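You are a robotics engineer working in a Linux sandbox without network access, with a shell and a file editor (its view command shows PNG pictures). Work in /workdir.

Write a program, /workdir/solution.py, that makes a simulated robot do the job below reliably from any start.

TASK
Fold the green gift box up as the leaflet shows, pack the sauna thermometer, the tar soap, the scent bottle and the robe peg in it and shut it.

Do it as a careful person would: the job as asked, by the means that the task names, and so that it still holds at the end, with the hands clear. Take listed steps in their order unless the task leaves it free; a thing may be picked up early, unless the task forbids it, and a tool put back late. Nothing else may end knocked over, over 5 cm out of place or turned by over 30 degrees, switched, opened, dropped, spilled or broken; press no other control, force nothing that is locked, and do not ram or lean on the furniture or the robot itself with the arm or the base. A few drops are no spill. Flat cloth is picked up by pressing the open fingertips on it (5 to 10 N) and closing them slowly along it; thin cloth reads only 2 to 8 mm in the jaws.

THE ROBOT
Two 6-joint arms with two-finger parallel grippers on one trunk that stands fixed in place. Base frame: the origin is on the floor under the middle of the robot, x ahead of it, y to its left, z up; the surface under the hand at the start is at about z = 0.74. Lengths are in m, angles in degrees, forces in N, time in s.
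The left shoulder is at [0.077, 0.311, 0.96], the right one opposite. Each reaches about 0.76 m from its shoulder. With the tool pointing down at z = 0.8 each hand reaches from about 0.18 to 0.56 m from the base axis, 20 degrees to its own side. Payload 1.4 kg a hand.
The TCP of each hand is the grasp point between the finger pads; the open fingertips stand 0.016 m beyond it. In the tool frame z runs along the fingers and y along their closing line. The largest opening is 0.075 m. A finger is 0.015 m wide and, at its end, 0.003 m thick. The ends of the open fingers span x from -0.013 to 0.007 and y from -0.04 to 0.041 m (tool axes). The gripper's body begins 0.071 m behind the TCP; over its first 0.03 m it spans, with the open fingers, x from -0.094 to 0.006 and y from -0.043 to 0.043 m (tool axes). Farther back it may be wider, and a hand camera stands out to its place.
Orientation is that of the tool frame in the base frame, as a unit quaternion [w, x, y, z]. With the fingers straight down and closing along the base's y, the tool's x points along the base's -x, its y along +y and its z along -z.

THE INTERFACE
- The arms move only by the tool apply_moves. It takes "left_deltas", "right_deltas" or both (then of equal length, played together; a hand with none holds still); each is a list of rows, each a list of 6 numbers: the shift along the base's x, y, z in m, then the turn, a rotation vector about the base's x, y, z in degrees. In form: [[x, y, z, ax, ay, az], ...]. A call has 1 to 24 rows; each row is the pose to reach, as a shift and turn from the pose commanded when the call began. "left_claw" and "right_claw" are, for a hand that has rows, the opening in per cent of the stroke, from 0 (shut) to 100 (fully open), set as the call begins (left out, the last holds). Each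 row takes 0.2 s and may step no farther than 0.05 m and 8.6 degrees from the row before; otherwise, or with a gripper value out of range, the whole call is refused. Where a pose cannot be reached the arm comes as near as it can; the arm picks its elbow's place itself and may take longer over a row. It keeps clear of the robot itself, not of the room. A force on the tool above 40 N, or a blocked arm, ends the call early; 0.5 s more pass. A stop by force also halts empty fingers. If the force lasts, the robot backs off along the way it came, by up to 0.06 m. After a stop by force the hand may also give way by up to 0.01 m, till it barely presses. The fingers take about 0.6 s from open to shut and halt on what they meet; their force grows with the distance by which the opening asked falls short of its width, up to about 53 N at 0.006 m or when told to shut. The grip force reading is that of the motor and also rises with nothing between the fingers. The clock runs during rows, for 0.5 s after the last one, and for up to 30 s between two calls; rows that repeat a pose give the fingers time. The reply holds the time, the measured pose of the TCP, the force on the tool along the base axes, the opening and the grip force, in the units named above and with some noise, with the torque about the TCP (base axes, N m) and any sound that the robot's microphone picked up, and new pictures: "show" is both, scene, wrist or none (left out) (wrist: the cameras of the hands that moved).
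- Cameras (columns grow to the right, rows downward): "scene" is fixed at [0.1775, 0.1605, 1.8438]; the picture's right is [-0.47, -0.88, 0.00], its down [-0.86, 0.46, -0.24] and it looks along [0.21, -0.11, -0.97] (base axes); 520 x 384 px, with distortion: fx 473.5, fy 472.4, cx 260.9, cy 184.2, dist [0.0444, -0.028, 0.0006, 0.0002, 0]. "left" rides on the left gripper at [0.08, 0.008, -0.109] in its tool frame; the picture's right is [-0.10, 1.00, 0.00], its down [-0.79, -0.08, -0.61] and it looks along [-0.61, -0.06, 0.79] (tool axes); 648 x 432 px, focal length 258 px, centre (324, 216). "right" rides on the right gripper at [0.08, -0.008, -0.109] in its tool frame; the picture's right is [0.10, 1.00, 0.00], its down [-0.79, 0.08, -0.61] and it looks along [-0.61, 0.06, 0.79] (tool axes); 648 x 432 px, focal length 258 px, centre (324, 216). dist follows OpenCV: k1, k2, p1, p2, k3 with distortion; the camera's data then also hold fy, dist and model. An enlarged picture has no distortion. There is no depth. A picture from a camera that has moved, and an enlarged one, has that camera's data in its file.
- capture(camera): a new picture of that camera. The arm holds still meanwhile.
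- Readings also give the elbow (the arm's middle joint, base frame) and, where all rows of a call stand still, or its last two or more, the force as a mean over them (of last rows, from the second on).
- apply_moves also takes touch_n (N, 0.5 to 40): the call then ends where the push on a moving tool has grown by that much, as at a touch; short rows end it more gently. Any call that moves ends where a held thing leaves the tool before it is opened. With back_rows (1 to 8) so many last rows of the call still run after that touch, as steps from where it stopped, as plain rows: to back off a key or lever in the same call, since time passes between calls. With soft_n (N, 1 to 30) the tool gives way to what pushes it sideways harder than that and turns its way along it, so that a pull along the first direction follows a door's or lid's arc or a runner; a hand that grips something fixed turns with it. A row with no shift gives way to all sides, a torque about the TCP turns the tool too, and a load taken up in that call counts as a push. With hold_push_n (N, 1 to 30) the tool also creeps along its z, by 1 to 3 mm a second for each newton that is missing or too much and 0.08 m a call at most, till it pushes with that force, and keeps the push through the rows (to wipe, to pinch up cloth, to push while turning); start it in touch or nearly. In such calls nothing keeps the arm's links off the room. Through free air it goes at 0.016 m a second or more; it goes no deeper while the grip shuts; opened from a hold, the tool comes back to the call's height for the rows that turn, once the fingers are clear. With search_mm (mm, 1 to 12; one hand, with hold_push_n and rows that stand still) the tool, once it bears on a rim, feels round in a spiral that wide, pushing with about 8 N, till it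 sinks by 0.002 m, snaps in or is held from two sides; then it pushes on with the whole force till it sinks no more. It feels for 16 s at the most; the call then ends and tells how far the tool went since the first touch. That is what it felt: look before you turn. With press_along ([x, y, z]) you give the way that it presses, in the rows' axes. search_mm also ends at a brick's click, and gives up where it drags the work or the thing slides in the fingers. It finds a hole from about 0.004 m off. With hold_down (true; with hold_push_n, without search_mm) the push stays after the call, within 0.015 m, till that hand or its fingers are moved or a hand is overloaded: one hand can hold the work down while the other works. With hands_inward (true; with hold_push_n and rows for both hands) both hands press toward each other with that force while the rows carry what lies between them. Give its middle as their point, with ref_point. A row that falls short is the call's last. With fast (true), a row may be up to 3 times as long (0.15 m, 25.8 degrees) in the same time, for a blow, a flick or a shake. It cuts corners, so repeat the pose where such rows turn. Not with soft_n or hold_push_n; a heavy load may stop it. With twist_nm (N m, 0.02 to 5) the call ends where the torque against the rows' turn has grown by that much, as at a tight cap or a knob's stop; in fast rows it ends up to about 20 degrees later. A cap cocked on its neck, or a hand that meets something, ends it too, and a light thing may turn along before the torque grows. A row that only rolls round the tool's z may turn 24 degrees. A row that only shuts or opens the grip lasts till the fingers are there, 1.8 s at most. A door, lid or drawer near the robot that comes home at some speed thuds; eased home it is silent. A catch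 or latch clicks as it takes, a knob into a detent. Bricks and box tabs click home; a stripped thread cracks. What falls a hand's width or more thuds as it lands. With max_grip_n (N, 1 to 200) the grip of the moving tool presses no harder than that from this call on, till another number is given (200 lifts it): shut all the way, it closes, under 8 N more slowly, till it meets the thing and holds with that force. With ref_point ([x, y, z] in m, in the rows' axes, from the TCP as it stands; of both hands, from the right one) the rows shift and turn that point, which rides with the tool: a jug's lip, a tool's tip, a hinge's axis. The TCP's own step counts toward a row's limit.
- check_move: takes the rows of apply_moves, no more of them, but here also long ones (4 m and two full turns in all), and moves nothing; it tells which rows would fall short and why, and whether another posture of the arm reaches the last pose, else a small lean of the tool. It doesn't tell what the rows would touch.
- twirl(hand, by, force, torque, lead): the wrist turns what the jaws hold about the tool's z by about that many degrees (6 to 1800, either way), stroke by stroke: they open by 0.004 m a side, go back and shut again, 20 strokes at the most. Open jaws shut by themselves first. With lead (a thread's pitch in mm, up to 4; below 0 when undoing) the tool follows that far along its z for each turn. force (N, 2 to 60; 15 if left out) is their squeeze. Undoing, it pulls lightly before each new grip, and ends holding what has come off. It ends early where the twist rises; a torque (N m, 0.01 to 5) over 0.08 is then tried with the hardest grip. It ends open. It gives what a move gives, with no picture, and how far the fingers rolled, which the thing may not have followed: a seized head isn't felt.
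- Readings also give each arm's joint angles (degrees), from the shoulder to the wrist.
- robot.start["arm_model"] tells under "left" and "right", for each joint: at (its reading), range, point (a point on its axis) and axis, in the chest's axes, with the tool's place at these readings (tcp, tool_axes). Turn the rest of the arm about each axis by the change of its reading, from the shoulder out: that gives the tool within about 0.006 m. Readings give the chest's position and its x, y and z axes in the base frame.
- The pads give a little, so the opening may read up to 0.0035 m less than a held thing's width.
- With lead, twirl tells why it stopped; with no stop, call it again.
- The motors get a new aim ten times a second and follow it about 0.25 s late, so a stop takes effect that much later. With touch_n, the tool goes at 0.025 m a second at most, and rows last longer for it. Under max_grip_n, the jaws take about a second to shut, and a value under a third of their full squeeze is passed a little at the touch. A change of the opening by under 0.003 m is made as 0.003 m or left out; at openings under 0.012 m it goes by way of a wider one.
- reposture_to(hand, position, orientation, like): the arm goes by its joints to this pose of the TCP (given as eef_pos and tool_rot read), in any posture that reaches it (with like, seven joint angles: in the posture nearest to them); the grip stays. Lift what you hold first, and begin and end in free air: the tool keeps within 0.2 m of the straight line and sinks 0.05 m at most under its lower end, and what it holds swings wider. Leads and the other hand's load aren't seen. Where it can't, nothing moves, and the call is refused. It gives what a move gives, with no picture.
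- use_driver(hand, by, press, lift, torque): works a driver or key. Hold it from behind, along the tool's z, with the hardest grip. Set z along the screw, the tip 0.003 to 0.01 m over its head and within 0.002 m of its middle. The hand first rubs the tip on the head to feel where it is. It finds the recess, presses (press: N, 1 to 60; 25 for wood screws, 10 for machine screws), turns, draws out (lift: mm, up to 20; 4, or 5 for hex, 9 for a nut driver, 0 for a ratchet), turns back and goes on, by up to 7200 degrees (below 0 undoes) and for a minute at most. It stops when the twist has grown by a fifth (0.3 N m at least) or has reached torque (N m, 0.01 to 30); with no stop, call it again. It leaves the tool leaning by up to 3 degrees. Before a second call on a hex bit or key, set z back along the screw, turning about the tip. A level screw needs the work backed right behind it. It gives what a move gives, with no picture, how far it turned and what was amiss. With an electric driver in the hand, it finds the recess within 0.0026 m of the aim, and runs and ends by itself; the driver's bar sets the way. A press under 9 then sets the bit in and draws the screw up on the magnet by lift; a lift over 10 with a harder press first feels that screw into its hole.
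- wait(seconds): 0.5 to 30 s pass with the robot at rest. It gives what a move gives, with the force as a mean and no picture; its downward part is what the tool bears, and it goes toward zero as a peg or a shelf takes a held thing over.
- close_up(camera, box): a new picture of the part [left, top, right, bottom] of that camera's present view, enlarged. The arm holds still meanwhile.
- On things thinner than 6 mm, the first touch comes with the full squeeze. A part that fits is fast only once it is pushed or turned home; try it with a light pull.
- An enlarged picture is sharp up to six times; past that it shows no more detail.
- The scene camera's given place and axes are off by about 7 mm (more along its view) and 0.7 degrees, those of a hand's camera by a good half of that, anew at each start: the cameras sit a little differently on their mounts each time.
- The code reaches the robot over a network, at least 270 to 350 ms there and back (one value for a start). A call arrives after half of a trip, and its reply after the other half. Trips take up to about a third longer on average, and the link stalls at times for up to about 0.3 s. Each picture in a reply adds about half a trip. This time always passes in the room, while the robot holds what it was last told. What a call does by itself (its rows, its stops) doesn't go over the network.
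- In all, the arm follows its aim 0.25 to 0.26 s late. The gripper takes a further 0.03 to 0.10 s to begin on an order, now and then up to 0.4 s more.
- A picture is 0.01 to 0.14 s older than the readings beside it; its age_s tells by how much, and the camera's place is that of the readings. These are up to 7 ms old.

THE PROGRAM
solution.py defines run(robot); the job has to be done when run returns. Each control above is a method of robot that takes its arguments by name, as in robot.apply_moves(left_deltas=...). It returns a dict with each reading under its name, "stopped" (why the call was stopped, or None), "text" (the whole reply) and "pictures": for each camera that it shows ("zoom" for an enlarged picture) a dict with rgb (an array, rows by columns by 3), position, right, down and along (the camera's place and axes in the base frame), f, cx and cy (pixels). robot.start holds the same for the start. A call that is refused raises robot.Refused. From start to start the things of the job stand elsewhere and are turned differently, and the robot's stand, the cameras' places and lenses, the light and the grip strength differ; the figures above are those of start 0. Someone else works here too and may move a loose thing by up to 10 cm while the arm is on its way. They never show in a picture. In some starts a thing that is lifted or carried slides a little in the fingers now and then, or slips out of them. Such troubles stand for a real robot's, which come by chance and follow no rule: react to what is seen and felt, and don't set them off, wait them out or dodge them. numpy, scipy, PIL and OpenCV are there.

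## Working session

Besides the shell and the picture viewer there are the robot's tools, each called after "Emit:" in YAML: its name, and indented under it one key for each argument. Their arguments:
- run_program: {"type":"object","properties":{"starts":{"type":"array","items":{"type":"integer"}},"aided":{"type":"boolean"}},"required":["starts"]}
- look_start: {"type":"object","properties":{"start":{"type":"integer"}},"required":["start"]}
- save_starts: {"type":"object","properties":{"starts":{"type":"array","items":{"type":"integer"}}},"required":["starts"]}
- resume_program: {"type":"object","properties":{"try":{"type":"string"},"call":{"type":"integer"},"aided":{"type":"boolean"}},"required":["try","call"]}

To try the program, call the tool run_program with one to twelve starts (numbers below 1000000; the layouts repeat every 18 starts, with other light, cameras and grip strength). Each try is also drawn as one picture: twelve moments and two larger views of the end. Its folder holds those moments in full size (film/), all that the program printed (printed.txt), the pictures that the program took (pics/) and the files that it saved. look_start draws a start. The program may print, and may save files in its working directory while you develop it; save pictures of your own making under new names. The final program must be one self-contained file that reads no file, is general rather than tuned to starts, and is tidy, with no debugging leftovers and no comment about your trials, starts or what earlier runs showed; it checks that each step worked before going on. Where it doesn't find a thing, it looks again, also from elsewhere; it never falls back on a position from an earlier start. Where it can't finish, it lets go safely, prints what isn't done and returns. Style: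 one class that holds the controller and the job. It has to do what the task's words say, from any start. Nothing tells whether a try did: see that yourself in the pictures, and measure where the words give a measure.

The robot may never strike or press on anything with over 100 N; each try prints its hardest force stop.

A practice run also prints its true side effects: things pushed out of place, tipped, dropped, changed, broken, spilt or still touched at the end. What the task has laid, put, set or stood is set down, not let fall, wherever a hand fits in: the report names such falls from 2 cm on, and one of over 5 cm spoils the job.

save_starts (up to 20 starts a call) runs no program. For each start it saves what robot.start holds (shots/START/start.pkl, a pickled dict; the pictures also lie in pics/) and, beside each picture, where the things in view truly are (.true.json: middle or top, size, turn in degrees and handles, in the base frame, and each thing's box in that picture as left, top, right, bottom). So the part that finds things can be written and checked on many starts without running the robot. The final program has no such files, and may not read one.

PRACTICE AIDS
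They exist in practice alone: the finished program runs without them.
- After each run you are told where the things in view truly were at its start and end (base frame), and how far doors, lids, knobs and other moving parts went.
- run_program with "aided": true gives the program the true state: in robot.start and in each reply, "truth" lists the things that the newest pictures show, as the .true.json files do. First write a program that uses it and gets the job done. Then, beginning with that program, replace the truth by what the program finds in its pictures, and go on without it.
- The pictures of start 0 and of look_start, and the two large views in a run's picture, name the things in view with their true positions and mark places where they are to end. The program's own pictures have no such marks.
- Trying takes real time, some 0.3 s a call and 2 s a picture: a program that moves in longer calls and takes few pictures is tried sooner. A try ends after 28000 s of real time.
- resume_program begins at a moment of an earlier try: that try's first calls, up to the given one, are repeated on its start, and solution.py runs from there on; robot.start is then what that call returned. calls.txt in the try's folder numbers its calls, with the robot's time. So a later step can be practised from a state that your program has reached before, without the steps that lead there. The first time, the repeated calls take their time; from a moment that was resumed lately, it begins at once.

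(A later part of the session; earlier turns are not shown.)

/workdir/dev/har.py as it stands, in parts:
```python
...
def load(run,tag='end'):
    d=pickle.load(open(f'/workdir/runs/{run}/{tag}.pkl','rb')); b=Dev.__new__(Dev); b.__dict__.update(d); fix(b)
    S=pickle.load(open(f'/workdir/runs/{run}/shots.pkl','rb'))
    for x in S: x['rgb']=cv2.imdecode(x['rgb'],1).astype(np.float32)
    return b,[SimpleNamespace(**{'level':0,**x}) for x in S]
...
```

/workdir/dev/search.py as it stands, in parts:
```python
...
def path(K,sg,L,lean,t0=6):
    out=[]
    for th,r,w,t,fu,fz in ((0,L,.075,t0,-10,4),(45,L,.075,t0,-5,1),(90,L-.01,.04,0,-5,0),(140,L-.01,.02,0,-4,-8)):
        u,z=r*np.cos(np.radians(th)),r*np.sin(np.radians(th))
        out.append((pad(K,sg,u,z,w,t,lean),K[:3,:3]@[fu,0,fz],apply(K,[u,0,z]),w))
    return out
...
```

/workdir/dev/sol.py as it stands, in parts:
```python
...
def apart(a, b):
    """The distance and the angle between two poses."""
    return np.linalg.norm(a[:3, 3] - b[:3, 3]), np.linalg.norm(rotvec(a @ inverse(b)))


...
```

```bash
cd /workdir; cat > /tmp/a.py <<'E'
import sys,glob; sys.path.insert(0,'/workdir/dev')
from har import *
E=[]
for d in sorted(glob.glob('runs/12[2479]_*')+glob.glob('runs/130_*')):
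    if 'start330' in d: continue
    try: S=pickle.load(open(d+'/shots.pkl','rb'))
    except Exception as e: continue
    for x in S: E.append((*apart(x['tip'],x['goal']),d[5:],x['n'],x['where'][-70:]))
E.sort(reverse=True)
print(len(E))
for e in E[:25]: print(f'{e[0]*1000:.1f} {e[1]:.1f}',*e[2:])
print(np.percentile([e[0]*1000 for e in E],[50,90,99,99.9]))
E
python3 /tmp/a.py; cat src/40_handle.py
```

```text
9548
18.5 2.8 130_start328 214 1643>achieve:1909>fold:1639>fold_ear:1610>approach:1284>check_box:1044
16.5 2.4 122_start238 219 1609>achieve:1867>fold:1605>fold_ear:1576>approach:1267>check_box:1031
16.1 1.5 124_start269 103 ieve:1888>shift_box:1261>slide_blank:1235>approach:1280>check_box:1040
13.6 1.3 122_start233 104 bda>:1260>shift_box:1249>slide_blank:1226>approach:1267>check_box:1031
12.5 1.7 124_start265 514 ack:1448>achieve:1888><lambda>:1448>bring:1404>hover:1391>look_at:1417
12.5 1.6 129_start323 102 ieve:1909>shift_box:1265>slide_blank:1239>approach:1284>check_box:1044
12.5 1.3 130_start332 163 lace_box:1276>achieve:1909>shift_box:1266>approach:1284>check_box:1044
11.2 1.3 122_start246 480 ack:1433>achieve:1867><lambda>:1433>bring:1389>hover:1377>look_at:1402
10.9 1.4 127_start305 103 ieve:1904>shift_box:1264>slide_blank:1238>approach:1283>check_box:1043
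10.5 1.0 122_start242 207 1609>achieve:1867>fold:1605>fold_ear:1576>approach:1267>check_box:1031
10.1 1.2 124_start269 214 1625>achieve:1888>fold:1621>fold_ear:1592>approach:1280>check_box:1040
10.0 1.0 129_start323 213 1643>achieve:1909>fold:1639>fold_ear:1610>approach:1284>check_box:1044
10.0 1.1 124_start255 46 <genexpr>:1880>look_around:1918>blank_photos:938
9.9 1.0 130_start324 208 1643>achieve:1909>fold:1639>fold_ear:1610>approach:1284>check_box:1044
9.7 1.2 129_start314 216 1643>achieve:1909>fold:1639>fold_ear:1610>approach:1284>check_box:1044
9.7 1.0 129_start314 89 pr>:1901>clear_table:1444>achieve:1909>bring:1420>carry:1363>slip:1368
9.5 1.4 127_start280 210 1638>achieve:1904>fold:1634>fold_ear:1605>approach:1283>check_box:1043
9.4 1.1 130_start332 208 1643>achieve:1909>fold:1639>fold_ear:1610>approach:1284>check_box:1044
9.1 1.1 127_start286 26 <genexpr>:1896>look_around:1934>blank_photos:941
8.7 0.9 127_start282 170 1638>achieve:1904>fold:1634>fold_ear:1605>approach:1283>check_box:1043
8.6 1.0 130_start325 822 <genexpr>:1901>pack:1461>achieve:1909>bring:1422>look_at:1426
8.5 1.4 129_start318 412 enexpr>:1901>pack:1461>achieve:1909>bring:1413>hover:1400>look_at:1426
8.5 1.0 130_start328 668 enexpr>:1901>pack:1461>achieve:1909>bring:1413>hover:1400>look_at:1426
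8.5 1.2 122_start242 162 achieve:1867><lambda>:1260>shift_box:1250>approach:1267>check_box:1031
8.5 1.0 127_start286 156 lace_box:1275>achieve:1904>shift_box:1265>approach:1283>check_box:1043
[ 2.102   3.5659  5.7011 10.2828]

    # ------------------------------------------------------------------ placing the box

    def over_box(self, place, yaw=0, tilt=0, toward=0):
        """A hand's pose at a place in the box frame; the turns count from the box's far side."""
        return self.box @ tool(place, yaw + 180, tilt, toward + 180)

    def outermost_aims(self, station):
        """The hands and their aims that need the most room at a station."""
        for name, recipe in EDGES.items():
            if recipe.station == station:
                nip, sweep = self.crease(name, *recipe.nip[1:]), self.crease(name, *recipe.sweep[1:])
                yield from ((recipe.nip[0], self.pad(nip, -1, -.018, CARD, .065, roll, (0, -22))) for roll in (3, -26))
                yield recipe.sweep[0], self.pad(sweep, 1, sweep.length + .008, 0, STROKE, recipe.rolls[0], (0, -1))
                yield OTHER[recipe.sweep[0]], pushing(self.holding(recipe), -Z * recipe.force)
        for name, (hand, _) in EARS.items():
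            if name.split()[0] + ' ears' == station:
                yield hand, self.at_ear(name, -45, gap=.022)
                yield from ((hand, self.at_ear(name, angle)) for angle in (-15, 0, 30, 90, 150))
                yield OTHER[hand], pushing(self.steadying(OTHER[hand]), -Z * 15)

    def lack_of_room(self, hand, aim):
        """How much room a hand lacks at an aim: to the leaflet, to the platform or in its own joints."""
        joints = self.solve(hand, aim[0], spare=3)
        if joints is None:
            return .05
        return max(.012 - self.off_leaflet(self.body(hand, joints)),
                   1.5 * (.02 - self.off_platform(hand, self.ahead(hand, joints, aim[1]))),
                   (joints[2] - 150) / 500, (45 - joints[2]) / 1000,
                   (apart(self.forward(hand, joints), aim[0])[1] - 6) / 1000)

    def plan_station(self, station):
        """The pose nearest to the wished one at which the box rests on the table and the hands have room."""
        (wish, angles), now = STATIONS[station], self.box
        frames = panel_frames(angles)
        corners = np.vstack([apply(frames[name], face) for name, (face, _) in zip(PANELS, POLYGONS)])
        props = [(x, y, 0) for x, y in (*product((-.08, .08), (-.07, .07)), (0, .2), (0, -.17))]
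        changes = (np.array(list(np.ndindex(31, 21, 9))) - [22, 10, 4]) * [.005, .015, 4]
        costs = ((changes / (.01, .03, 4)) ** 2).sum(1)
        best, least = None, np.inf
        for cost, change in zip(np.sort(costs), changes[np.argsort(costs)]):
            self.box = on_table(*wish + change)
            lacks = chain([.022 - self.room[cells(apply(self.box, props))].min(),
                           .008 - self.off_leaflet(np.pad(apply(self.box, corners), ((0, 0), (0, 1))))],
                          starmap(self.lack_of_room, self.outermost_aims(station)))
            while cost < least and (lack := next(lacks, None)) is not None:
                cost += (max(lack, 0) / .0015) ** 2
            if cost < least:
                best, least = self.box, cost
        self.box = now
        return best

    def plan_slide(self, hand, end):
        """A pose in the box frame at which a hand can slide the flat blank to its end pose, or None."""
        halfway = blend(self.box, end, .5)
        spots = (.26, .22, .17) if hand == R else (-.04,) if self.angles['front wall'] > 10 else (-.15, -.1, -.04)
        for tilt, y, x in product((0, 20, 35), spots, (0, -.05, .05)):
            place = apply(halfway, [x, y, CARD + .007 * sincos(tilt)[0]])
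            yaw = heading(place - SHOULDER[hand])
            touch = inverse(halfway) @ tool(place, yaw, tilt, yaw)
            if all(self.reaches(hand, box @ touch, .025) and self.room[cells((box @ touch)[:3, 3])] > .015
                   for box in (self.box, end)):
                return touch
        return None

    def slide_blank(self, target):
        """Slides the flat blank toward a pose under the shut fingertips, of both hands if they reach."""
        distance, angle = apart(self.box, target)
        most = min(1.2, .13 / (distance + .004 * angle))
        for hands, part in product(((L, R), (L,), (R,)), (most, most / 2, most / 4)):
            end = blend(self.box, target, part)
            touches = {hand: self.plan_slide(hand, end) for hand in hands}
            if all(touch is not None for touch in touches.values()):
                break
        else:
            raise RuntimeError('no hand can slide the box')
        starts, ends = ({hand: box @ touch for hand, touch in touches.items()} for box in (self.box, end))
        shifts = {hand: (ends[hand] - starts[hand])[:3, 3] for hand in hands}
        longest = np.linalg.norm(list(shifts.values()), axis=1).max()
        presses = {hand: -Z * (2 + 4 * np.linalg.norm(shifts[hand]) / longest) for hand in hands}
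        forces = {hand: presses[hand] + 3.2 * shifts[hand] / longest for hand in hands}
        self.approach(starts, dict.fromkeys(hands, 0))
        self.move({hand: [lifted(starts[hand], .004), pushing(starts[hand], presses[hand])] for hand in hands},
                  step=.02, ramp=3)
        stops = [blend(self.box, end, part) for part in (0, .25, .5, .75, 1)]
        self.move({hand: [pushing(stop @ touches[hand], forces[hand]) for stop in stops] for hand in hands},
                  step=.008, turn=3, hold=1)
        self.box = blend(self.box, end, .8)
        self.move({hand: [pushing(aim, presses[hand]), aim, self.raised(hand, aim, .07)] for hand, aim in ends.items()},
                  step=.02)

    def wall_grip(self, name, *where):
        """A hand's pose astride a wall that stands."""
        sin, cos = sincos(self.angles[name])
        return self.pad(self.crease(name, *where), 1, .024 * cos / sin - .003 * (name == 'front wall'), .024, 0, 0)[0]

    def shift_box(self, target):
        """Slides the box toward a pose, by one of its walls where a hand can grip one."""
        sides = [name for name in SIDES_UP if self.angles[name] > 70]
        walls = ['front wall'] if self.angles['inner wall'] > 75 else sides
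        for part, lean, hand, wall, along, finger in product((1, .5, .25), (0, 17, -17), SIDE, walls,
                                                             (0, -.045, .045), (1, -1)):
            start, end = self.wall_grip(wall, along, finger, lean), blend(self.box, target, part)
            stops = [blend(self.box, end, part) @ inverse(self.box) @ start for part in (0, .33, .67, 1)]
            if all(self.reaches(hand, lifted(stop, up), .005) for stop in stops[::3] for up in (0, .04)):
                break
        else:
            return self.slide_blank(target)
        self.approach({hand: start}, {hand: .03})
        self.go(hand, start)
        self.go(hand, start, jaw=0, grip=25, hold=2)
        self.go(hand, *stops, step=.015, turn=3, hold=1)
        self.box = end
        self.go(hand, stops[-1], stops[-1], jaw=.028, grip=200, hold=2)
        self.go(hand, self.raised(hand, stops[-1], .08), step=.02)

    def place_box(self, station):
        target = self.stations[station]
        self.achieve(None, partial(self.shift_box, target),
                     lambda: np.less(apart(self.box, target), (.006, 2.5)).all(), tries=8)

    def approach(self, aims, jaws):
        """Brings hands over their aims at the box; a hand with no aim goes aside."""
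        height = max(.07, self.headroom())
        self.travel({hand: self.raised(hand, aims[hand], height) if hand in aims else self.rest(hand)
                     for hand in SIDE}, jaws, hold=1)
        self.check_box(next(iter(aims)))

    # ------------------------------------------------------------------ handling the things

    def packed(self, name):
        """Whether a thing lies between the walls of the folded box."""
        x, y, _ = apply(inverse(self.box), self.things[name][:3, 3])
        return abs(x) < .08 and abs(y) < .055 and self.angles['inner wall'] > 60

    def free_room(self, name):
        """For each cell, how much room the thing would have there."""
        room = np.minimum(self.room, ndimage.distance_transform_edt(1 - self.footprint(self.box, self.angles)) * CELL)
        for other, place in self.things.items():
            if other != name:
                room = np.minimum(room, np.linalg.norm(GRID - place[:3, 3], axis=2) - THINGS[other].radius)
        return room - THINGS[name].radius

    def plan_carry(self, name, targets, lift, tilts):
        """The best hand, its pose in the thing's frame, the thing's goal and the lift, or None."""
        model, place, room, plans = THINGS[name], self.things[name], self.free_room(name), []
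        for tilt, yaw, hand in product(tilts, range(0, 360, 15 if model.round else 180), SIDE):
            def reachable(frame):
                camera = apply(frame @ grip, CAMERA)
                return ((camera[2] > TABLE + .075 or room[cells(camera)] > 0)
                        and all(self.reaches(hand, lifted(frame @ grip, up)) for up in (0, lift)))

            grip = tool(model.grip + Z * .007 * abs(sincos(tilt)[0]), yaw, tilt, yaw)
            if np.linalg.norm(place[:3, 3] - SHOULDER[hand]) < .7 and reachable(place):
                twist = np.abs(self.solve(hand, place @ grip) - self.arms[hand].home)[5] / 400
                for cost, spot, turn in targets(hand):
                    goal = pose(rotation(Z * (turn - yaw)), spot)
                    if reachable(goal):
                        plans.append((cost + abs(tilt) / 100 + twist, hand, grip, goal, lift))
                        break
        return min(plans, key=lambda plan: plan[0])[1:] if plans else None

    def plan_pull(self, name):
        """The hand, and its pose on top of a thing that no hand can grip."""
        top = apply(self.things[name], THINGS[name].grip * [2, 0, 0] + Z * THINGS[name].top)
        for tilt, hand, turn in product((20, 0, -20, 30, -35, 40, 50), SIDE, (0, -25, 25, -50, 50)):
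            yaw = heading(top - SHOULDER[hand]) + turn
            touch = tool(top, yaw, tilt, yaw) @ shift(-.007 * np.sign(tilt), 0, 0)
            if self.reaches(hand, touch, 0) and self.reaches(hand, lifted(touch, .04), 0):
                return hand, inverse(self.things[name]) @ touch, None, .04
        raise Unfinished(f'the {name} lies out of reach')

    def pull(self, name, hand, touch):
        """Draws a thing nearer under the shut fingertips."""
        start = self.things[name][:3, 3]
        room = self.free_room(name)

        def cost(end):
            squeeze = np.maximum(.01 - room[cells(np.linspace(start, end, 8)[2:])], 0)
            return abs(np.linalg.norm(end - SHOULDER[hand]) - .42) + 4 * squeeze.mean() + 4 * squeeze[-1]

        ends = [start + rotation(Z * turn) @ X * far for turn in range(0, 360, 15) for far in (.06, .1, .14, .18)]
        ends = sorted(ends, key=cost)
        end = next((end for end in ends if self.reaches(hand, shift(*end - start) @ touch, 0)), start)
        aim, drag = shift(*end - start) @ touch, 1.5 * unit(end - start + Z * 1e-4)
        self.go(hand, lifted(touch, .006), touch, pushing(touch, -4 * Z), jaw=0, ramp=2)
        self.go(hand, pushing(touch, drag - 4 * Z), pushing(aim, drag - 4 * Z), aim, lifted(aim, .04), step=.01)
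        self.things[name] = shift(*end - start) @ self.things[name]

    def carry(self, name, hand, grip, goal, lift):
        """Grips a thing under a hand, lifts it and sets it down at its goal."""
        model, start = THINGS[name], self.things[name] @ grip
        opening = model.width + (.012 if self.packed(name) else .026)
        self.go(hand, lifted(start, .03), start, jaw=opening, step=.008, hold=1)
        if self.tip(hand)[2, 3] > start[2, 3] + .007:
            self.go(hand, lifted(start, .04))
            raise RuntimeError(f'a finger has come down on the {name}')
        self.go(hand, start, jaw=0, grip=25, hold=3)
        if abs(self.arms[hand].width - model.width) > .007:
            raise RuntimeError(f'the {name} is not in the fingers')
        grip = lifted(grip, self.tip(hand)[2, 3] - start[2, 3])
        end = goal @ grip
        self.go(hand, lifted(start, lift))
        self.travel({hand: lifted(end, lift)}, height=end[2, 3] - TABLE + lift, grip=None, step=.025, hold=2)
        self.things[name] = goal
        self.set_down(hand, shift(*-self.slip(name, hand, grip)) @ end)

    def slip(self, name, hand, grip):
        """How far a held thing is seen to be from where the fingers should hold it."""
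        due = self.tip(hand) @ inverse(grip)
        score, seen = self.refine(name, self.photo(hand, due[2, 3] - TABLE), np.r_[due[:2, 3], heading(due[:, 0])])
        return np.r_[seen[:2] - due[:2, 3], 0] * (score > .58)

    def set_down(self, hand, end):
        """Lowers a held thing till it stands, a little aside if it meets something on the way, and lets it go."""
        for aside in ((0, 0), (0, -.005), (0, .005), (.005, 0), (-.005, 0), (0, 0)):
            spot = shift(*self.box[:3, :2] @ aside) @ end
            self.go(hand, lifted(spot, .033), lifted(spot, .008), step=.012, hold=1)
            if self.tip(hand)[2, 3] < end[2, 3] + .017:
                break
            self.go(hand, lifted(spot, .033))
        self.go(hand, pushing(spot, -2 * Z), step=.004, hold=1)
        self.go(hand, spot, jaw=self.arms[hand].width + .009, grip=200, hold=2)
        self.go(hand, lifted(spot, .03), self.raised(hand, spot, .08), step=.012)

    def parking(self, name, hand):
        """Free spots off the box's way for a thing: the cost, the place and the hand's yaw there."""
        reach = np.linalg.norm(GRID - SHOULDER[hand], axis=2)
        cost = (np.linalg.norm(GRID - self.things[name][:3, 3], axis=2) / 4 + 3 * np.maximum(reach - .42, 0)
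                + 8 * np.maximum(.05 - self.free_room(name), 0) + 9 * (reach < .27)
                + 9 * ((GRID[..., 0] < .29) & (np.abs(GRID[..., 1]) < .53))
                + 20 * np.maximum(THINGS[name].radius + .055 - self.aside, 0))[::5, ::5].ravel()
        places = GRID[::5, ::5].reshape(-1, 3)
        return [(cost[index], places[index], heading(places[index] - SHOULDER[hand]))
                for index in np.argsort(cost)[:25]]

    def hover(self, name, hand, grip, lift):
        """Brings a hand down over a thing by stages; tells whether the thing still lies as it was planned for."""
        planned = self.things[name]
        for height in (.09, .045):
            over = self.raised(hand, self.things[name] @ grip, height)
            self.travel({hand: over, OTHER[hand]: self.rest(OTHER[hand])}, {hand: STROKE}, hold=2)
            self.look_at(name, hand)
            if (np.greater(apart(planned, self.things[name]), (.02, 15)).any()
                    or any(self.solve(hand, lifted(self.things[name] @ grip, up)) is None for up in (0, lift))):
                return False
        return True

    def bring(self, name, slot=None):
        """Takes a thing to its slot, else to a free spot, else draws it nearer; it is looked at before and after."""
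        for _ in range(4):
            spots = cache(partial(self.parking, name))
            hand, grip, goal, lift = (slot and self.plan_carry(name, slot, .066, (0, 15))
                                      or self.plan_carry(name, spots, .042, (0, -15, 15, 30, -30, 40, 48))
                                      or self.plan_pull(name))
            if self.hover(name, hand, grip, lift):
                break
        else:
            raise RuntimeError(f'the {name} is seen in another place each time')
        if goal is None:
            self.attempt(partial(self.pull, name, hand, self.things[name] @ grip))
        else:
            self.attempt(partial(self.carry, name, hand, grip, goal, lift))
        self.travel({hand: self.raised(hand, self.things[name] @ grip, .12)}, {hand: STROKE}, hold=2)
        self.look_at(name, hand)

    def look_at(self, name, hand):
        """Notes where a thing lies that should be under a hand."""
        place, over = self.find_thing(name, [self.photo(hand)], self.things[name][:3, 3]), self.goal(hand)
        if place is None:
            self.search([name])
            self.travel({hand: over, OTHER[hand]: self.rest(OTHER[hand])}, {hand: STROKE})
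        else:
            self.things[name] = place

    def clear_table(self):
        """Moves the things aside that lie where the box will be worked on."""
        stops = [self.box, *self.stations.values()]
        used = sum(self.footprint(blend(start, end, part), angles) for part in (.25, .5, .75, 1)
                   for start, end, (_, angles) in zip(stops, stops[1:], STATIONS.values()))
        self.aside = ndimage.distance_transform_edt(used == 0) * CELL

        def margin(name):
            return self.aside[cells(self.things[name][:3, 3])] - THINGS[name].radius

        for name in sorted(THINGS, key=margin, reverse=True):
            self.achieve(f'the {name} is in the way', partial(self.bring, name), lambda: margin(name) > .035,
                         tries=6, look=False)

    def pack(self, name):
        """Lays a thing in its place in the box."""
        spot, leeway = SLOTS[name]

        def slot(hand):
            yaw = heading(-self.box[:, 0]) - (0 if THINGS[name].round else 90 * SIDE[hand])
            return [(0, apply(self.box, [*spot, CARD]), yaw)]

        def done():
            place = inverse(self.box) @ self.things[name]
            askew = 0 if THINGS[name].round else abs(place[0, 0])
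            return (np.abs(place[:2, 3] - spot) < leeway).all() and askew < .3

        self.loose = []
        self.achieve(None, partial(self.bring, name, slot), done, tries=6)
        if not self.packed(name):
            raise Unfinished(f'the {name} is not in the box')
```

```bash
cd /workdir; cat src/35_things.py src/70_job.py src/60_lid.py; grep -n "THINGS\|def thing\|SLOTS" -A0 src/*.py | head -30
```

```text
    # ------------------------------------------------------------------ seeing the things

    @staticmethod
    def toned(photo):
        """Where a photo shows green card, and its tones with wood in place of the card."""
        if not hasattr(photo, 'card'):
            photo.card = np.float32(greenness(photo.rgb) > .04)
            photo.tones = tones(np.where(photo.card[..., None], WOOD, photo.rgb))
        return photo.card, photo.tones

    def likeness(self, look, photo, guesses, blur, distance):
        """How well a photo shows a thing's looks at each guess (x, y, yaw), with details under blur left out."""
        (card, image), grain = self.toned(photo), distance / FOCAL
        image = cv2.GaussianBlur(image, (0, 0), blur / grain)
        known = sample(cv2.GaussianBlur(look.image, (0, 0), 1000 * np.hypot(blur, .8 * grain)), look.spots)
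        sin, cos = sincos(guesses[:, 2])
        turns = np.array([[cos, sin], [-sin, cos]]).transpose(2, 0, 1) * np.diag(self.flip)[:2, None]
        points = look.points[:, :2] @ turns + guesses[:, None, :2]
        points = np.dstack([points, np.broadcast_to(TABLE + look.points[:, 2], points.shape[:2])])
        pixels = np.clip(project(apply(inverse(self.camera(photo)), points)), -99, 999)
        seen, card = np.float32(in_picture(pixels) * sample(self.unhidden(photo), pixels)), sample(card, pixels)
        weights = (seen * look.weights)[..., None]
        weights /= weights.sum(1, keepdims=True) + 1e-6
        found, known = ((part - (part * weights).sum(1, keepdims=True)) * np.sqrt(weights)
                        for part in (sample(image, pixels), known))
        match = 2 * (found * known).sum((1, 2)) / ((found ** 2 + known ** 2).sum((1, 2)) + .004)
        match += .1 * card[:, ~look.own].mean(1) - .7 * np.maximum(card[:, look.own].mean(1) - .1, 0)
        return match * np.minimum(.4 + .8 * seen[:, look.own].mean(1), 1)

    def refine(self, name, photo, guess):
        """The likeness and the guess (x, y, yaw) at which a photo shows the thing best, near a first guess."""
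        steps = np.array(list(product((-1, 0, 1), (-1, 0, 1), (0,) if THINGS[name].round else (-1500, 0, 1500))))
        eye = apply(inverse(on_table(*guess) @ self.flip), self.camera(photo)[:3, 3])
        look = looks(THINGS[name], eye, 2)
        for size in (.004, .004, .003, .002, .0012, .0007, .0004):
            scores = self.likeness(look, photo, guess + steps * size, .001 + .6 * size, np.linalg.norm(eye))
            guess = guess + steps[scores.argmax()] * size
        return scores.max(), guess

    def spin(self, model, photo, guess):
        """A guess turned about the thing's dial to where the rest of the thing fits best."""
        look, hub = looks(model, Z, 3), apply(on_table(*guess), [*model.dial, 0])
        look.weights *= np.linalg.norm(look.points[:, :2] - model.dial, axis=1) > .028
        guesses = np.array([[*(hub[:2] - rotation(Z * yaw)[:2, :2] @ model.dial), yaw] for yaw in range(0, 360, 4)])
        distance = np.linalg.norm(self.camera(photo)[:3, 3] - hub)
        return guesses[self.likeness(look, photo, guesses, .001, distance).argmax()]

    def spot_thing(self, name, photo, area):
        """The likeness and the guess (x, y, yaw) at which a photo shows the thing best, in an area of cells."""
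        model, eye, light = THINGS[name], self.camera(photo)[:3, 3], self.toned(photo)[1][..., 0]
        contrast = cv2.GaussianBlur(np.abs(light - cv2.blur(light, (61, 61))), (0, 0), 7)
        contrast, seen = self.from_above(photo, contrast, .022)
        contrast = (contrast * (seen & area & self.steep(photo)))[::2, ::2].ravel()
        if not contrast.any():
            return 0, np.zeros(3)
        places = GRID[::2, ::2, :2].reshape(-1, 2)[np.argsort(-contrast)[:min(1000, np.count_nonzero(contrast))]]
        guesses = np.array([[*place, yaw] for place in places for yaw in range(0, 1 if model.round else 360, 15)])
        look = looks(model, Z, 5)
        scores = np.concatenate([self.likeness(look, photo, part, .0025, 1.25 * (eye[2] - TABLE))
                                 for part in np.array_split(guesses, 1 + len(guesses) // 2000)])
        found = []
        for _ in range(5):
            guess = guesses[scores.argmax()]
            scores[(np.abs(guesses - guess) < [.02, .02, 40]).all(1)] = -1
            found.append(self.refine(name, photo, guess))
        score, guess = max(found, key=lambda entry: entry[0])
        return score, self.refine(name, photo, self.spin(model, photo, guess))[1] if model.dial else guess

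    def find_thing(self, name, photos, around=None):
        """The thing's pose on the table or around a place, or None."""
        area = self.room > 0 if around is None else np.linalg.norm(GRID - around, axis=2) < .14
        for other, place in self.things.items():
            if other != name and place is not None:
                area &= np.linalg.norm(GRID - place[:3, 3], axis=2) > .03
        scores, guesses = map(np.array, zip(*(self.spot_thing(name, photo, area) for photo in photos)))
        near = np.linalg.norm(guesses[:, None, :2] - guesses[:, :2], axis=2) < .03
        best = np.argmax(near @ np.maximum(scores - .66, 0) ** 2 + scores / 1000)
        return on_table(*guesses[best]) if scores[best] > .68 else None

    def search(self, names, photos=None):
        """Notes where these things lie; those that one survey doesn't show are sought in others."""
        photos = photos or self.survey()
        for further in (True, False, None):
            self.things.update({name: self.find_thing(name, photos) for name in names})
            names = [name for name in names if self.things[name] is None]
            if not names or further is None:
                break
            photos = self.survey(further)
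            self.map_table(photos)
        if names:
            raise Unfinished(f'the {names[0]} is nowhere to be seen')

    # ------------------------------------------------------------------ the job

    def attempt(self, act):
        """Does something, and lets go if it goes wrong; tells whether it went well."""
        try:
            act()
            return True
        except RuntimeError as trouble:
            self.note(trouble)
            self.let_go()
            return False

    def insist(self, act):
        """Does something, and begins anew if it goes wrong."""
        if not any(self.attempt(act) for _ in range(3)):
            raise Unfinished('the arms are hindered')

    def achieve(self, failure, act, done, tries=5, look=True):
        """Acts and looks again till something is done; with no failure named, the job goes on without it."""
        for _ in range(tries):
            if done():
                return
            self.attempt(act)
            if look:
                self.insist(self.observe)
        if failure and not done():
            raise Unfinished(failure)

    def note(self, trouble):
        print('Trying again:', trouble)

    def locate_blank(self):
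        """Finds the blank and the leaflet roughly; gives the photos that show them."""
        for further in (False, True, False):
            survey = self.survey(further)
            self.box = self.find_blank(survey)
            if self.box is not None:
                self.leaflet = self.find_leaflet(survey)
                return survey
        raise Unfinished('the flat box is nowhere to be seen')

    def look_around(self):
        """Finds the blank, calibrates the arms on it, and maps the table."""
        survey = self.locate_blank()
        if self.box[1, 1] > 0:
            self.leaflet = None
            self.set_up_arms(mirrored=True)
            self.let_go()
            survey = self.locate_blank()
        chance = np.random.default_rng(0)
        for last in (False, False, True):
            self.park(L, R)
            photos = [photo for hand in SIDE for photo in self.blank_photos(hand, 10, chance)]
            agreeing = [self.calibrate(photos, most) for most in (60, 30, 8)]
            if agreeing[-1] >= 17 or last:
                break
            survey = self.locate_blank()
        self.first_box, self.leaflet = self.box, self.find_leaflet(survey)
        self.map_table(survey + photos)
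        self.search(list(THINGS), survey)
        self.stations = {station: self.plan_station(station) for station in STATIONS}

    def steps(self):
        """The job's steps in their order, each under the words that tell what it does."""
        return {'find the box and the things': self.look_around,
                'make room on the table': self.clear_table,
                'look at the blank again': self.observe,
                **{f'fold up the {name}': partial(self.fold_edge, name) for name in ('far side', 'near side')},
                **{f'fold in the {end} ears': partial(self.fold_ears, end) for end in ('far', 'near')},
                'roll and lock the front wall': self.fold_front,
                **{f'fold up the {name}': partial(self.fold_edge, name) for name in ('far wing', 'near wing', 'flap')},
                'bring the box into reach of both hands': partial(self.place_box, 'lid'),
                **{f'pack the {name}': partial(self.pack, name) for name in THINGS},
                'shut the lid': self.close_lid,
                'press the front wall level': self.press_front,
                'take the hands away': partial(self.park, L, R)}

    def run(self):
        """Does the steps in turn; where one can't be done, lets go and tells what is left."""
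        steps = self.steps()
        try:
            for words in list(steps):
                self.insist(steps[words])
                del steps[words]
        except Exception as trouble:
            with suppress(self.robot.Refused):
                self.let_go()
            print(f'The job is not finished: {trouble}. Still to do: {"; ".join(steps)}.')

    # ------------------------------------------------------------------ the lid

    @staticmethod
    def on_lid(back, lid, along, gap):
        """A spot off the lid's outer face with the back wall and the lid at these angles, and the way in."""
        frame = panel_frames({'back wall': back, 'lid': lid})['lid']
        return apply(frame, [0, PANELS['lid'].pivot[1] + along, -gap]), frame[:3, 2]

    def at_lid(self, place, tilt, force):
        return pushing(self.over_box(place, 0, tilt, 90), self.box[:3, :3] @ force)

    def behind_lid(self, back, lid, force=2, gap=0):
        """An aim that pushes on the lid's outer face near its end; the lower the lid, the flatter the hand."""
        tilt = np.clip(113 - back - lid, 20, 62)
        place, inward = self.on_lid(back, lid, .132, gap + .002 + .00045 * max(0, 108 - tilt - back - lid))
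        return self.at_lid(place, tilt, inward * force - Z * .7 * (back > 80))

    def raise_lid(self):
        """Gives the back wall its first fold: the right hand lifts the flap while the left holds the front wall."""
        def swing(back, force=0, flap=None):
            flap = flap or np.interp(back, (0, 55), (80, 48))
            frame = panel_frames({'back wall': back, 'flap': flap})['flap']
            return self.at_lid(apply(frame, [0, PANELS['flap'].pivot[1] + .013, CARD / 2]), 90 - back - flap,
                               rotation(X * back) @ [0, force, force])

        self.place_box('lid')
        wall = self.wall_grip('front wall')
        self.approach({L: wall, R: swing(0)[0]}, {L: .028, R: .05})
        self.move({L: [wall], R: [shift(*self.box[:3, 1] * .005) @ swing(0)[0]]}, step=.02)
        self.go(L, wall, jaw=0, grip=200, hold=2)
        self.go(R, swing(0), jaw=0, hold=4)
        self.go(R, swing(3, 1.5), *(swing(back, 2) for back in (10, 20, 35, 45, 55)), step=.025, hold=3)
        rest = swing(17, 0, 57)[0]
        self.go(R, swing(45, 1), swing(30, 0, 55), rest, step=.025)
        self.go(R, rest, jaw=.04, grip=200, hold=3)
        self.go(R, rest @ shift(0, 0, -.04), shift(*self.box[:3, :3] @ [0, .06, .06]) @ rest)
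        self.go(L, wall, wall, wall, lifted(wall, .06), jaw=.0225, step=.02)
        self.angles['back wall'] = 15

    def shut_lid(self):
        """Lowers the lid with the right hand and tucks its flap behind the front wall with the left."""
        def span(lid, force=3.5, brace=0, along=.0635, tilt=None):
            place, inward = self.on_lid(90, lid, along, .001)
            tilt = tilt or np.degrees(np.arccos((.0835 - place[1]) / STROKE))
            return pushing(self.over_box(place, 0, tilt, 90) @ shift(0, -STROKE / 2, 0),
                           self.box[:3, :3] @ (inward * force - Y * brace), apply(self.box, place))

        def before(y, z):
            return self.over_box([0, y, z], 0, 50, -90)

        def tuck(lid, flap, force=0, along=.031, gap=0):
            frame = panel_frames({'back wall': 90, 'lid': lid, 'flap': flap})['flap']
            return pushing(before(*apply(frame, [0, PANELS['flap'].pivot[1] + along, -CARD / 2 - gap])[1:]),
                           self.box[:3, :3] @ [0, force, -.2 * force])

        behind, back, lid = self.behind_lid, self.angles['back wall'], self.angles['lid']
        start = [shift(*self.box[:3, 1] * out) @ behind(back, lid, gap=.005)[0] for out in (.08, .05, 0)]
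        brace = self.over_box([0, -.083, .045], 0, 40, -90) @ shift(0, -.006, 0)
        self.approach({L: brace @ shift(0, 0, -.025), R: start[0]}, {L: .012, R: 0})
        self.move({L: [brace @ shift(0, 0, -.025), brace], R: start[1:2]})
        self.go(L, pushing(brace, [0, -3, -10]), ramp=5)
        stops = ((25, 5, 1), (40, 10, 1), (55, 15, 1.5), (70, 20, 1.5), (85, 25), (90, 34), (90, 45), (90, 56))
        self.go(R, start[2], *(behind(*stop) for stop in stops if sum(stop[:2]) > min(back + lid, 130)))
        self.go(R, span(50, 2, along=.11, tilt=30), jaw=STROKE, step=.03)
        self.go(R, span(50, along=.05, tilt=30), span(52, along=.05, tilt=40), span(54), step=.01)
        self.go(L, brace, brace @ shift(0, 0, -.03), jaw=.018, ramp=5)
        self.go(L, before(-.125, .095), jaw=0)
        self.go(R, span(60), span(68), hold=1)
        _, y, z = apply(inverse(self.box) @ self.tip(R), Y * STROKE / 2) - self.on_lid(90, 68, 0, .001)[0]
        lid = min(heading([z, -y]), 74)
        self.angles.update({'back wall': 90, 'lid': lid})
        if lid < 61:
            raise RuntimeError('the lid has not come down')
        self.loose = ['back wall', 'lid', 'flap']
        self.go(L, tuck(lid, 35, gap=.008), tuck(lid, 50, 1), step=.008)
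        for stops in (((65, 3), (80, 5)), ((95, 6.5), (112, 7.5))):
            self.move({L: [tuck(lid, *stop) for stop in stops], R: [span(68, brace=force) for _, force in stops]},
                      step=.005, hold=2)
        self.move({L: [tuck(75, 110, 7.5, .027), tuck(81, 105, 7, .018)], R: [span(76, 5, 7), span(83, 6, 6)]},
                  step=.004, hold=1)
        self.move({L: [tuck(81, 100, 0, .018), before(-.1, .07), before(-.14, .1)], R: [span(84, 6)]}, ramp=4)
        self.go(R, span(88, 8), span(90, 12), hold=2, ramp=3)
        self.go(R, span(90, 0), span(80, 0), shift(*self.box[:3, :3] @ [0, .14, .1]) @ span(80, 0)[0])
        self.angles.update({'back wall': 90, 'lid': 92, 'flap': 88})

    def close_lid(self):
        """Folds up the back wall and shuts the lid, till it is seen to stay shut."""
        def act():
            if self.angles['back wall'] + self.angles['lid'] < 12:
                return self.raise_lid()
            return self.shut_lid()

        self.loose = ['back wall', 'lid']
        self.achieve('the lid is not shut', act, lambda: self.angles['back wall'] + self.angles['lid'] > 175, tries=6)
src/10_head.py:208:def thing(width, grip, parts, dial=None):
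--
src/10_head.py:266:THINGS = {
--
src/10_head.py:368:SLOTS = {'sauna thermometer': ((-.049, .002), (.012, .02)), 'tar soap': ((.012, .026), (.012, .013)),
--
src/35_things.py:33:        steps = np.array(list(product((-1, 0, 1), (-1, 0, 1), (0,) if THINGS[name].round else (-1500, 0, 1500))))
--
src/35_things.py:35:        look = looks(THINGS[name], eye, 2)
--
src/35_things.py:51:        model, eye, light = THINGS[name], self.camera(photo)[:3, 3], self.toned(photo)[1][..., 0]
--
src/40_handle.py:141:                room = np.minimum(room, np.linalg.norm(GRID - place[:3, 3], axis=2) - THINGS[other].radius)
src/40_handle.py:142:        return room - THINGS[name].radius
--
src/40_handle.py:146:        model, place, room, plans = THINGS[name], self.things[name], self.free_room(name), []
--
src/40_handle.py:165:        top = apply(self.things[name], THINGS[name].grip * [2, 0, 0] + Z * THINGS[name].top)
--
src/40_handle.py:192:        model, start = THINGS[name], self.things[name] @ grip
--
src/40_handle.py:232:                + 20 * np.maximum(THINGS[name].radius + .055 - self.aside, 0))[::5, ::5].ravel()
--
src/40_handle.py:284:            return self.aside[cells(self.things[name][:3, 3])] - THINGS[name].radius
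--
src/40_handle.py:286:        for name in sorted(THINGS, key=margin, reverse=True):
--
src/40_handle.py:292:        spot, leeway = SLOTS[name]
--
src/40_handle.py:295:            yaw = heading(-self.box[:, 0]) - (0 if THINGS[name].round else 90 * SIDE[hand])
```

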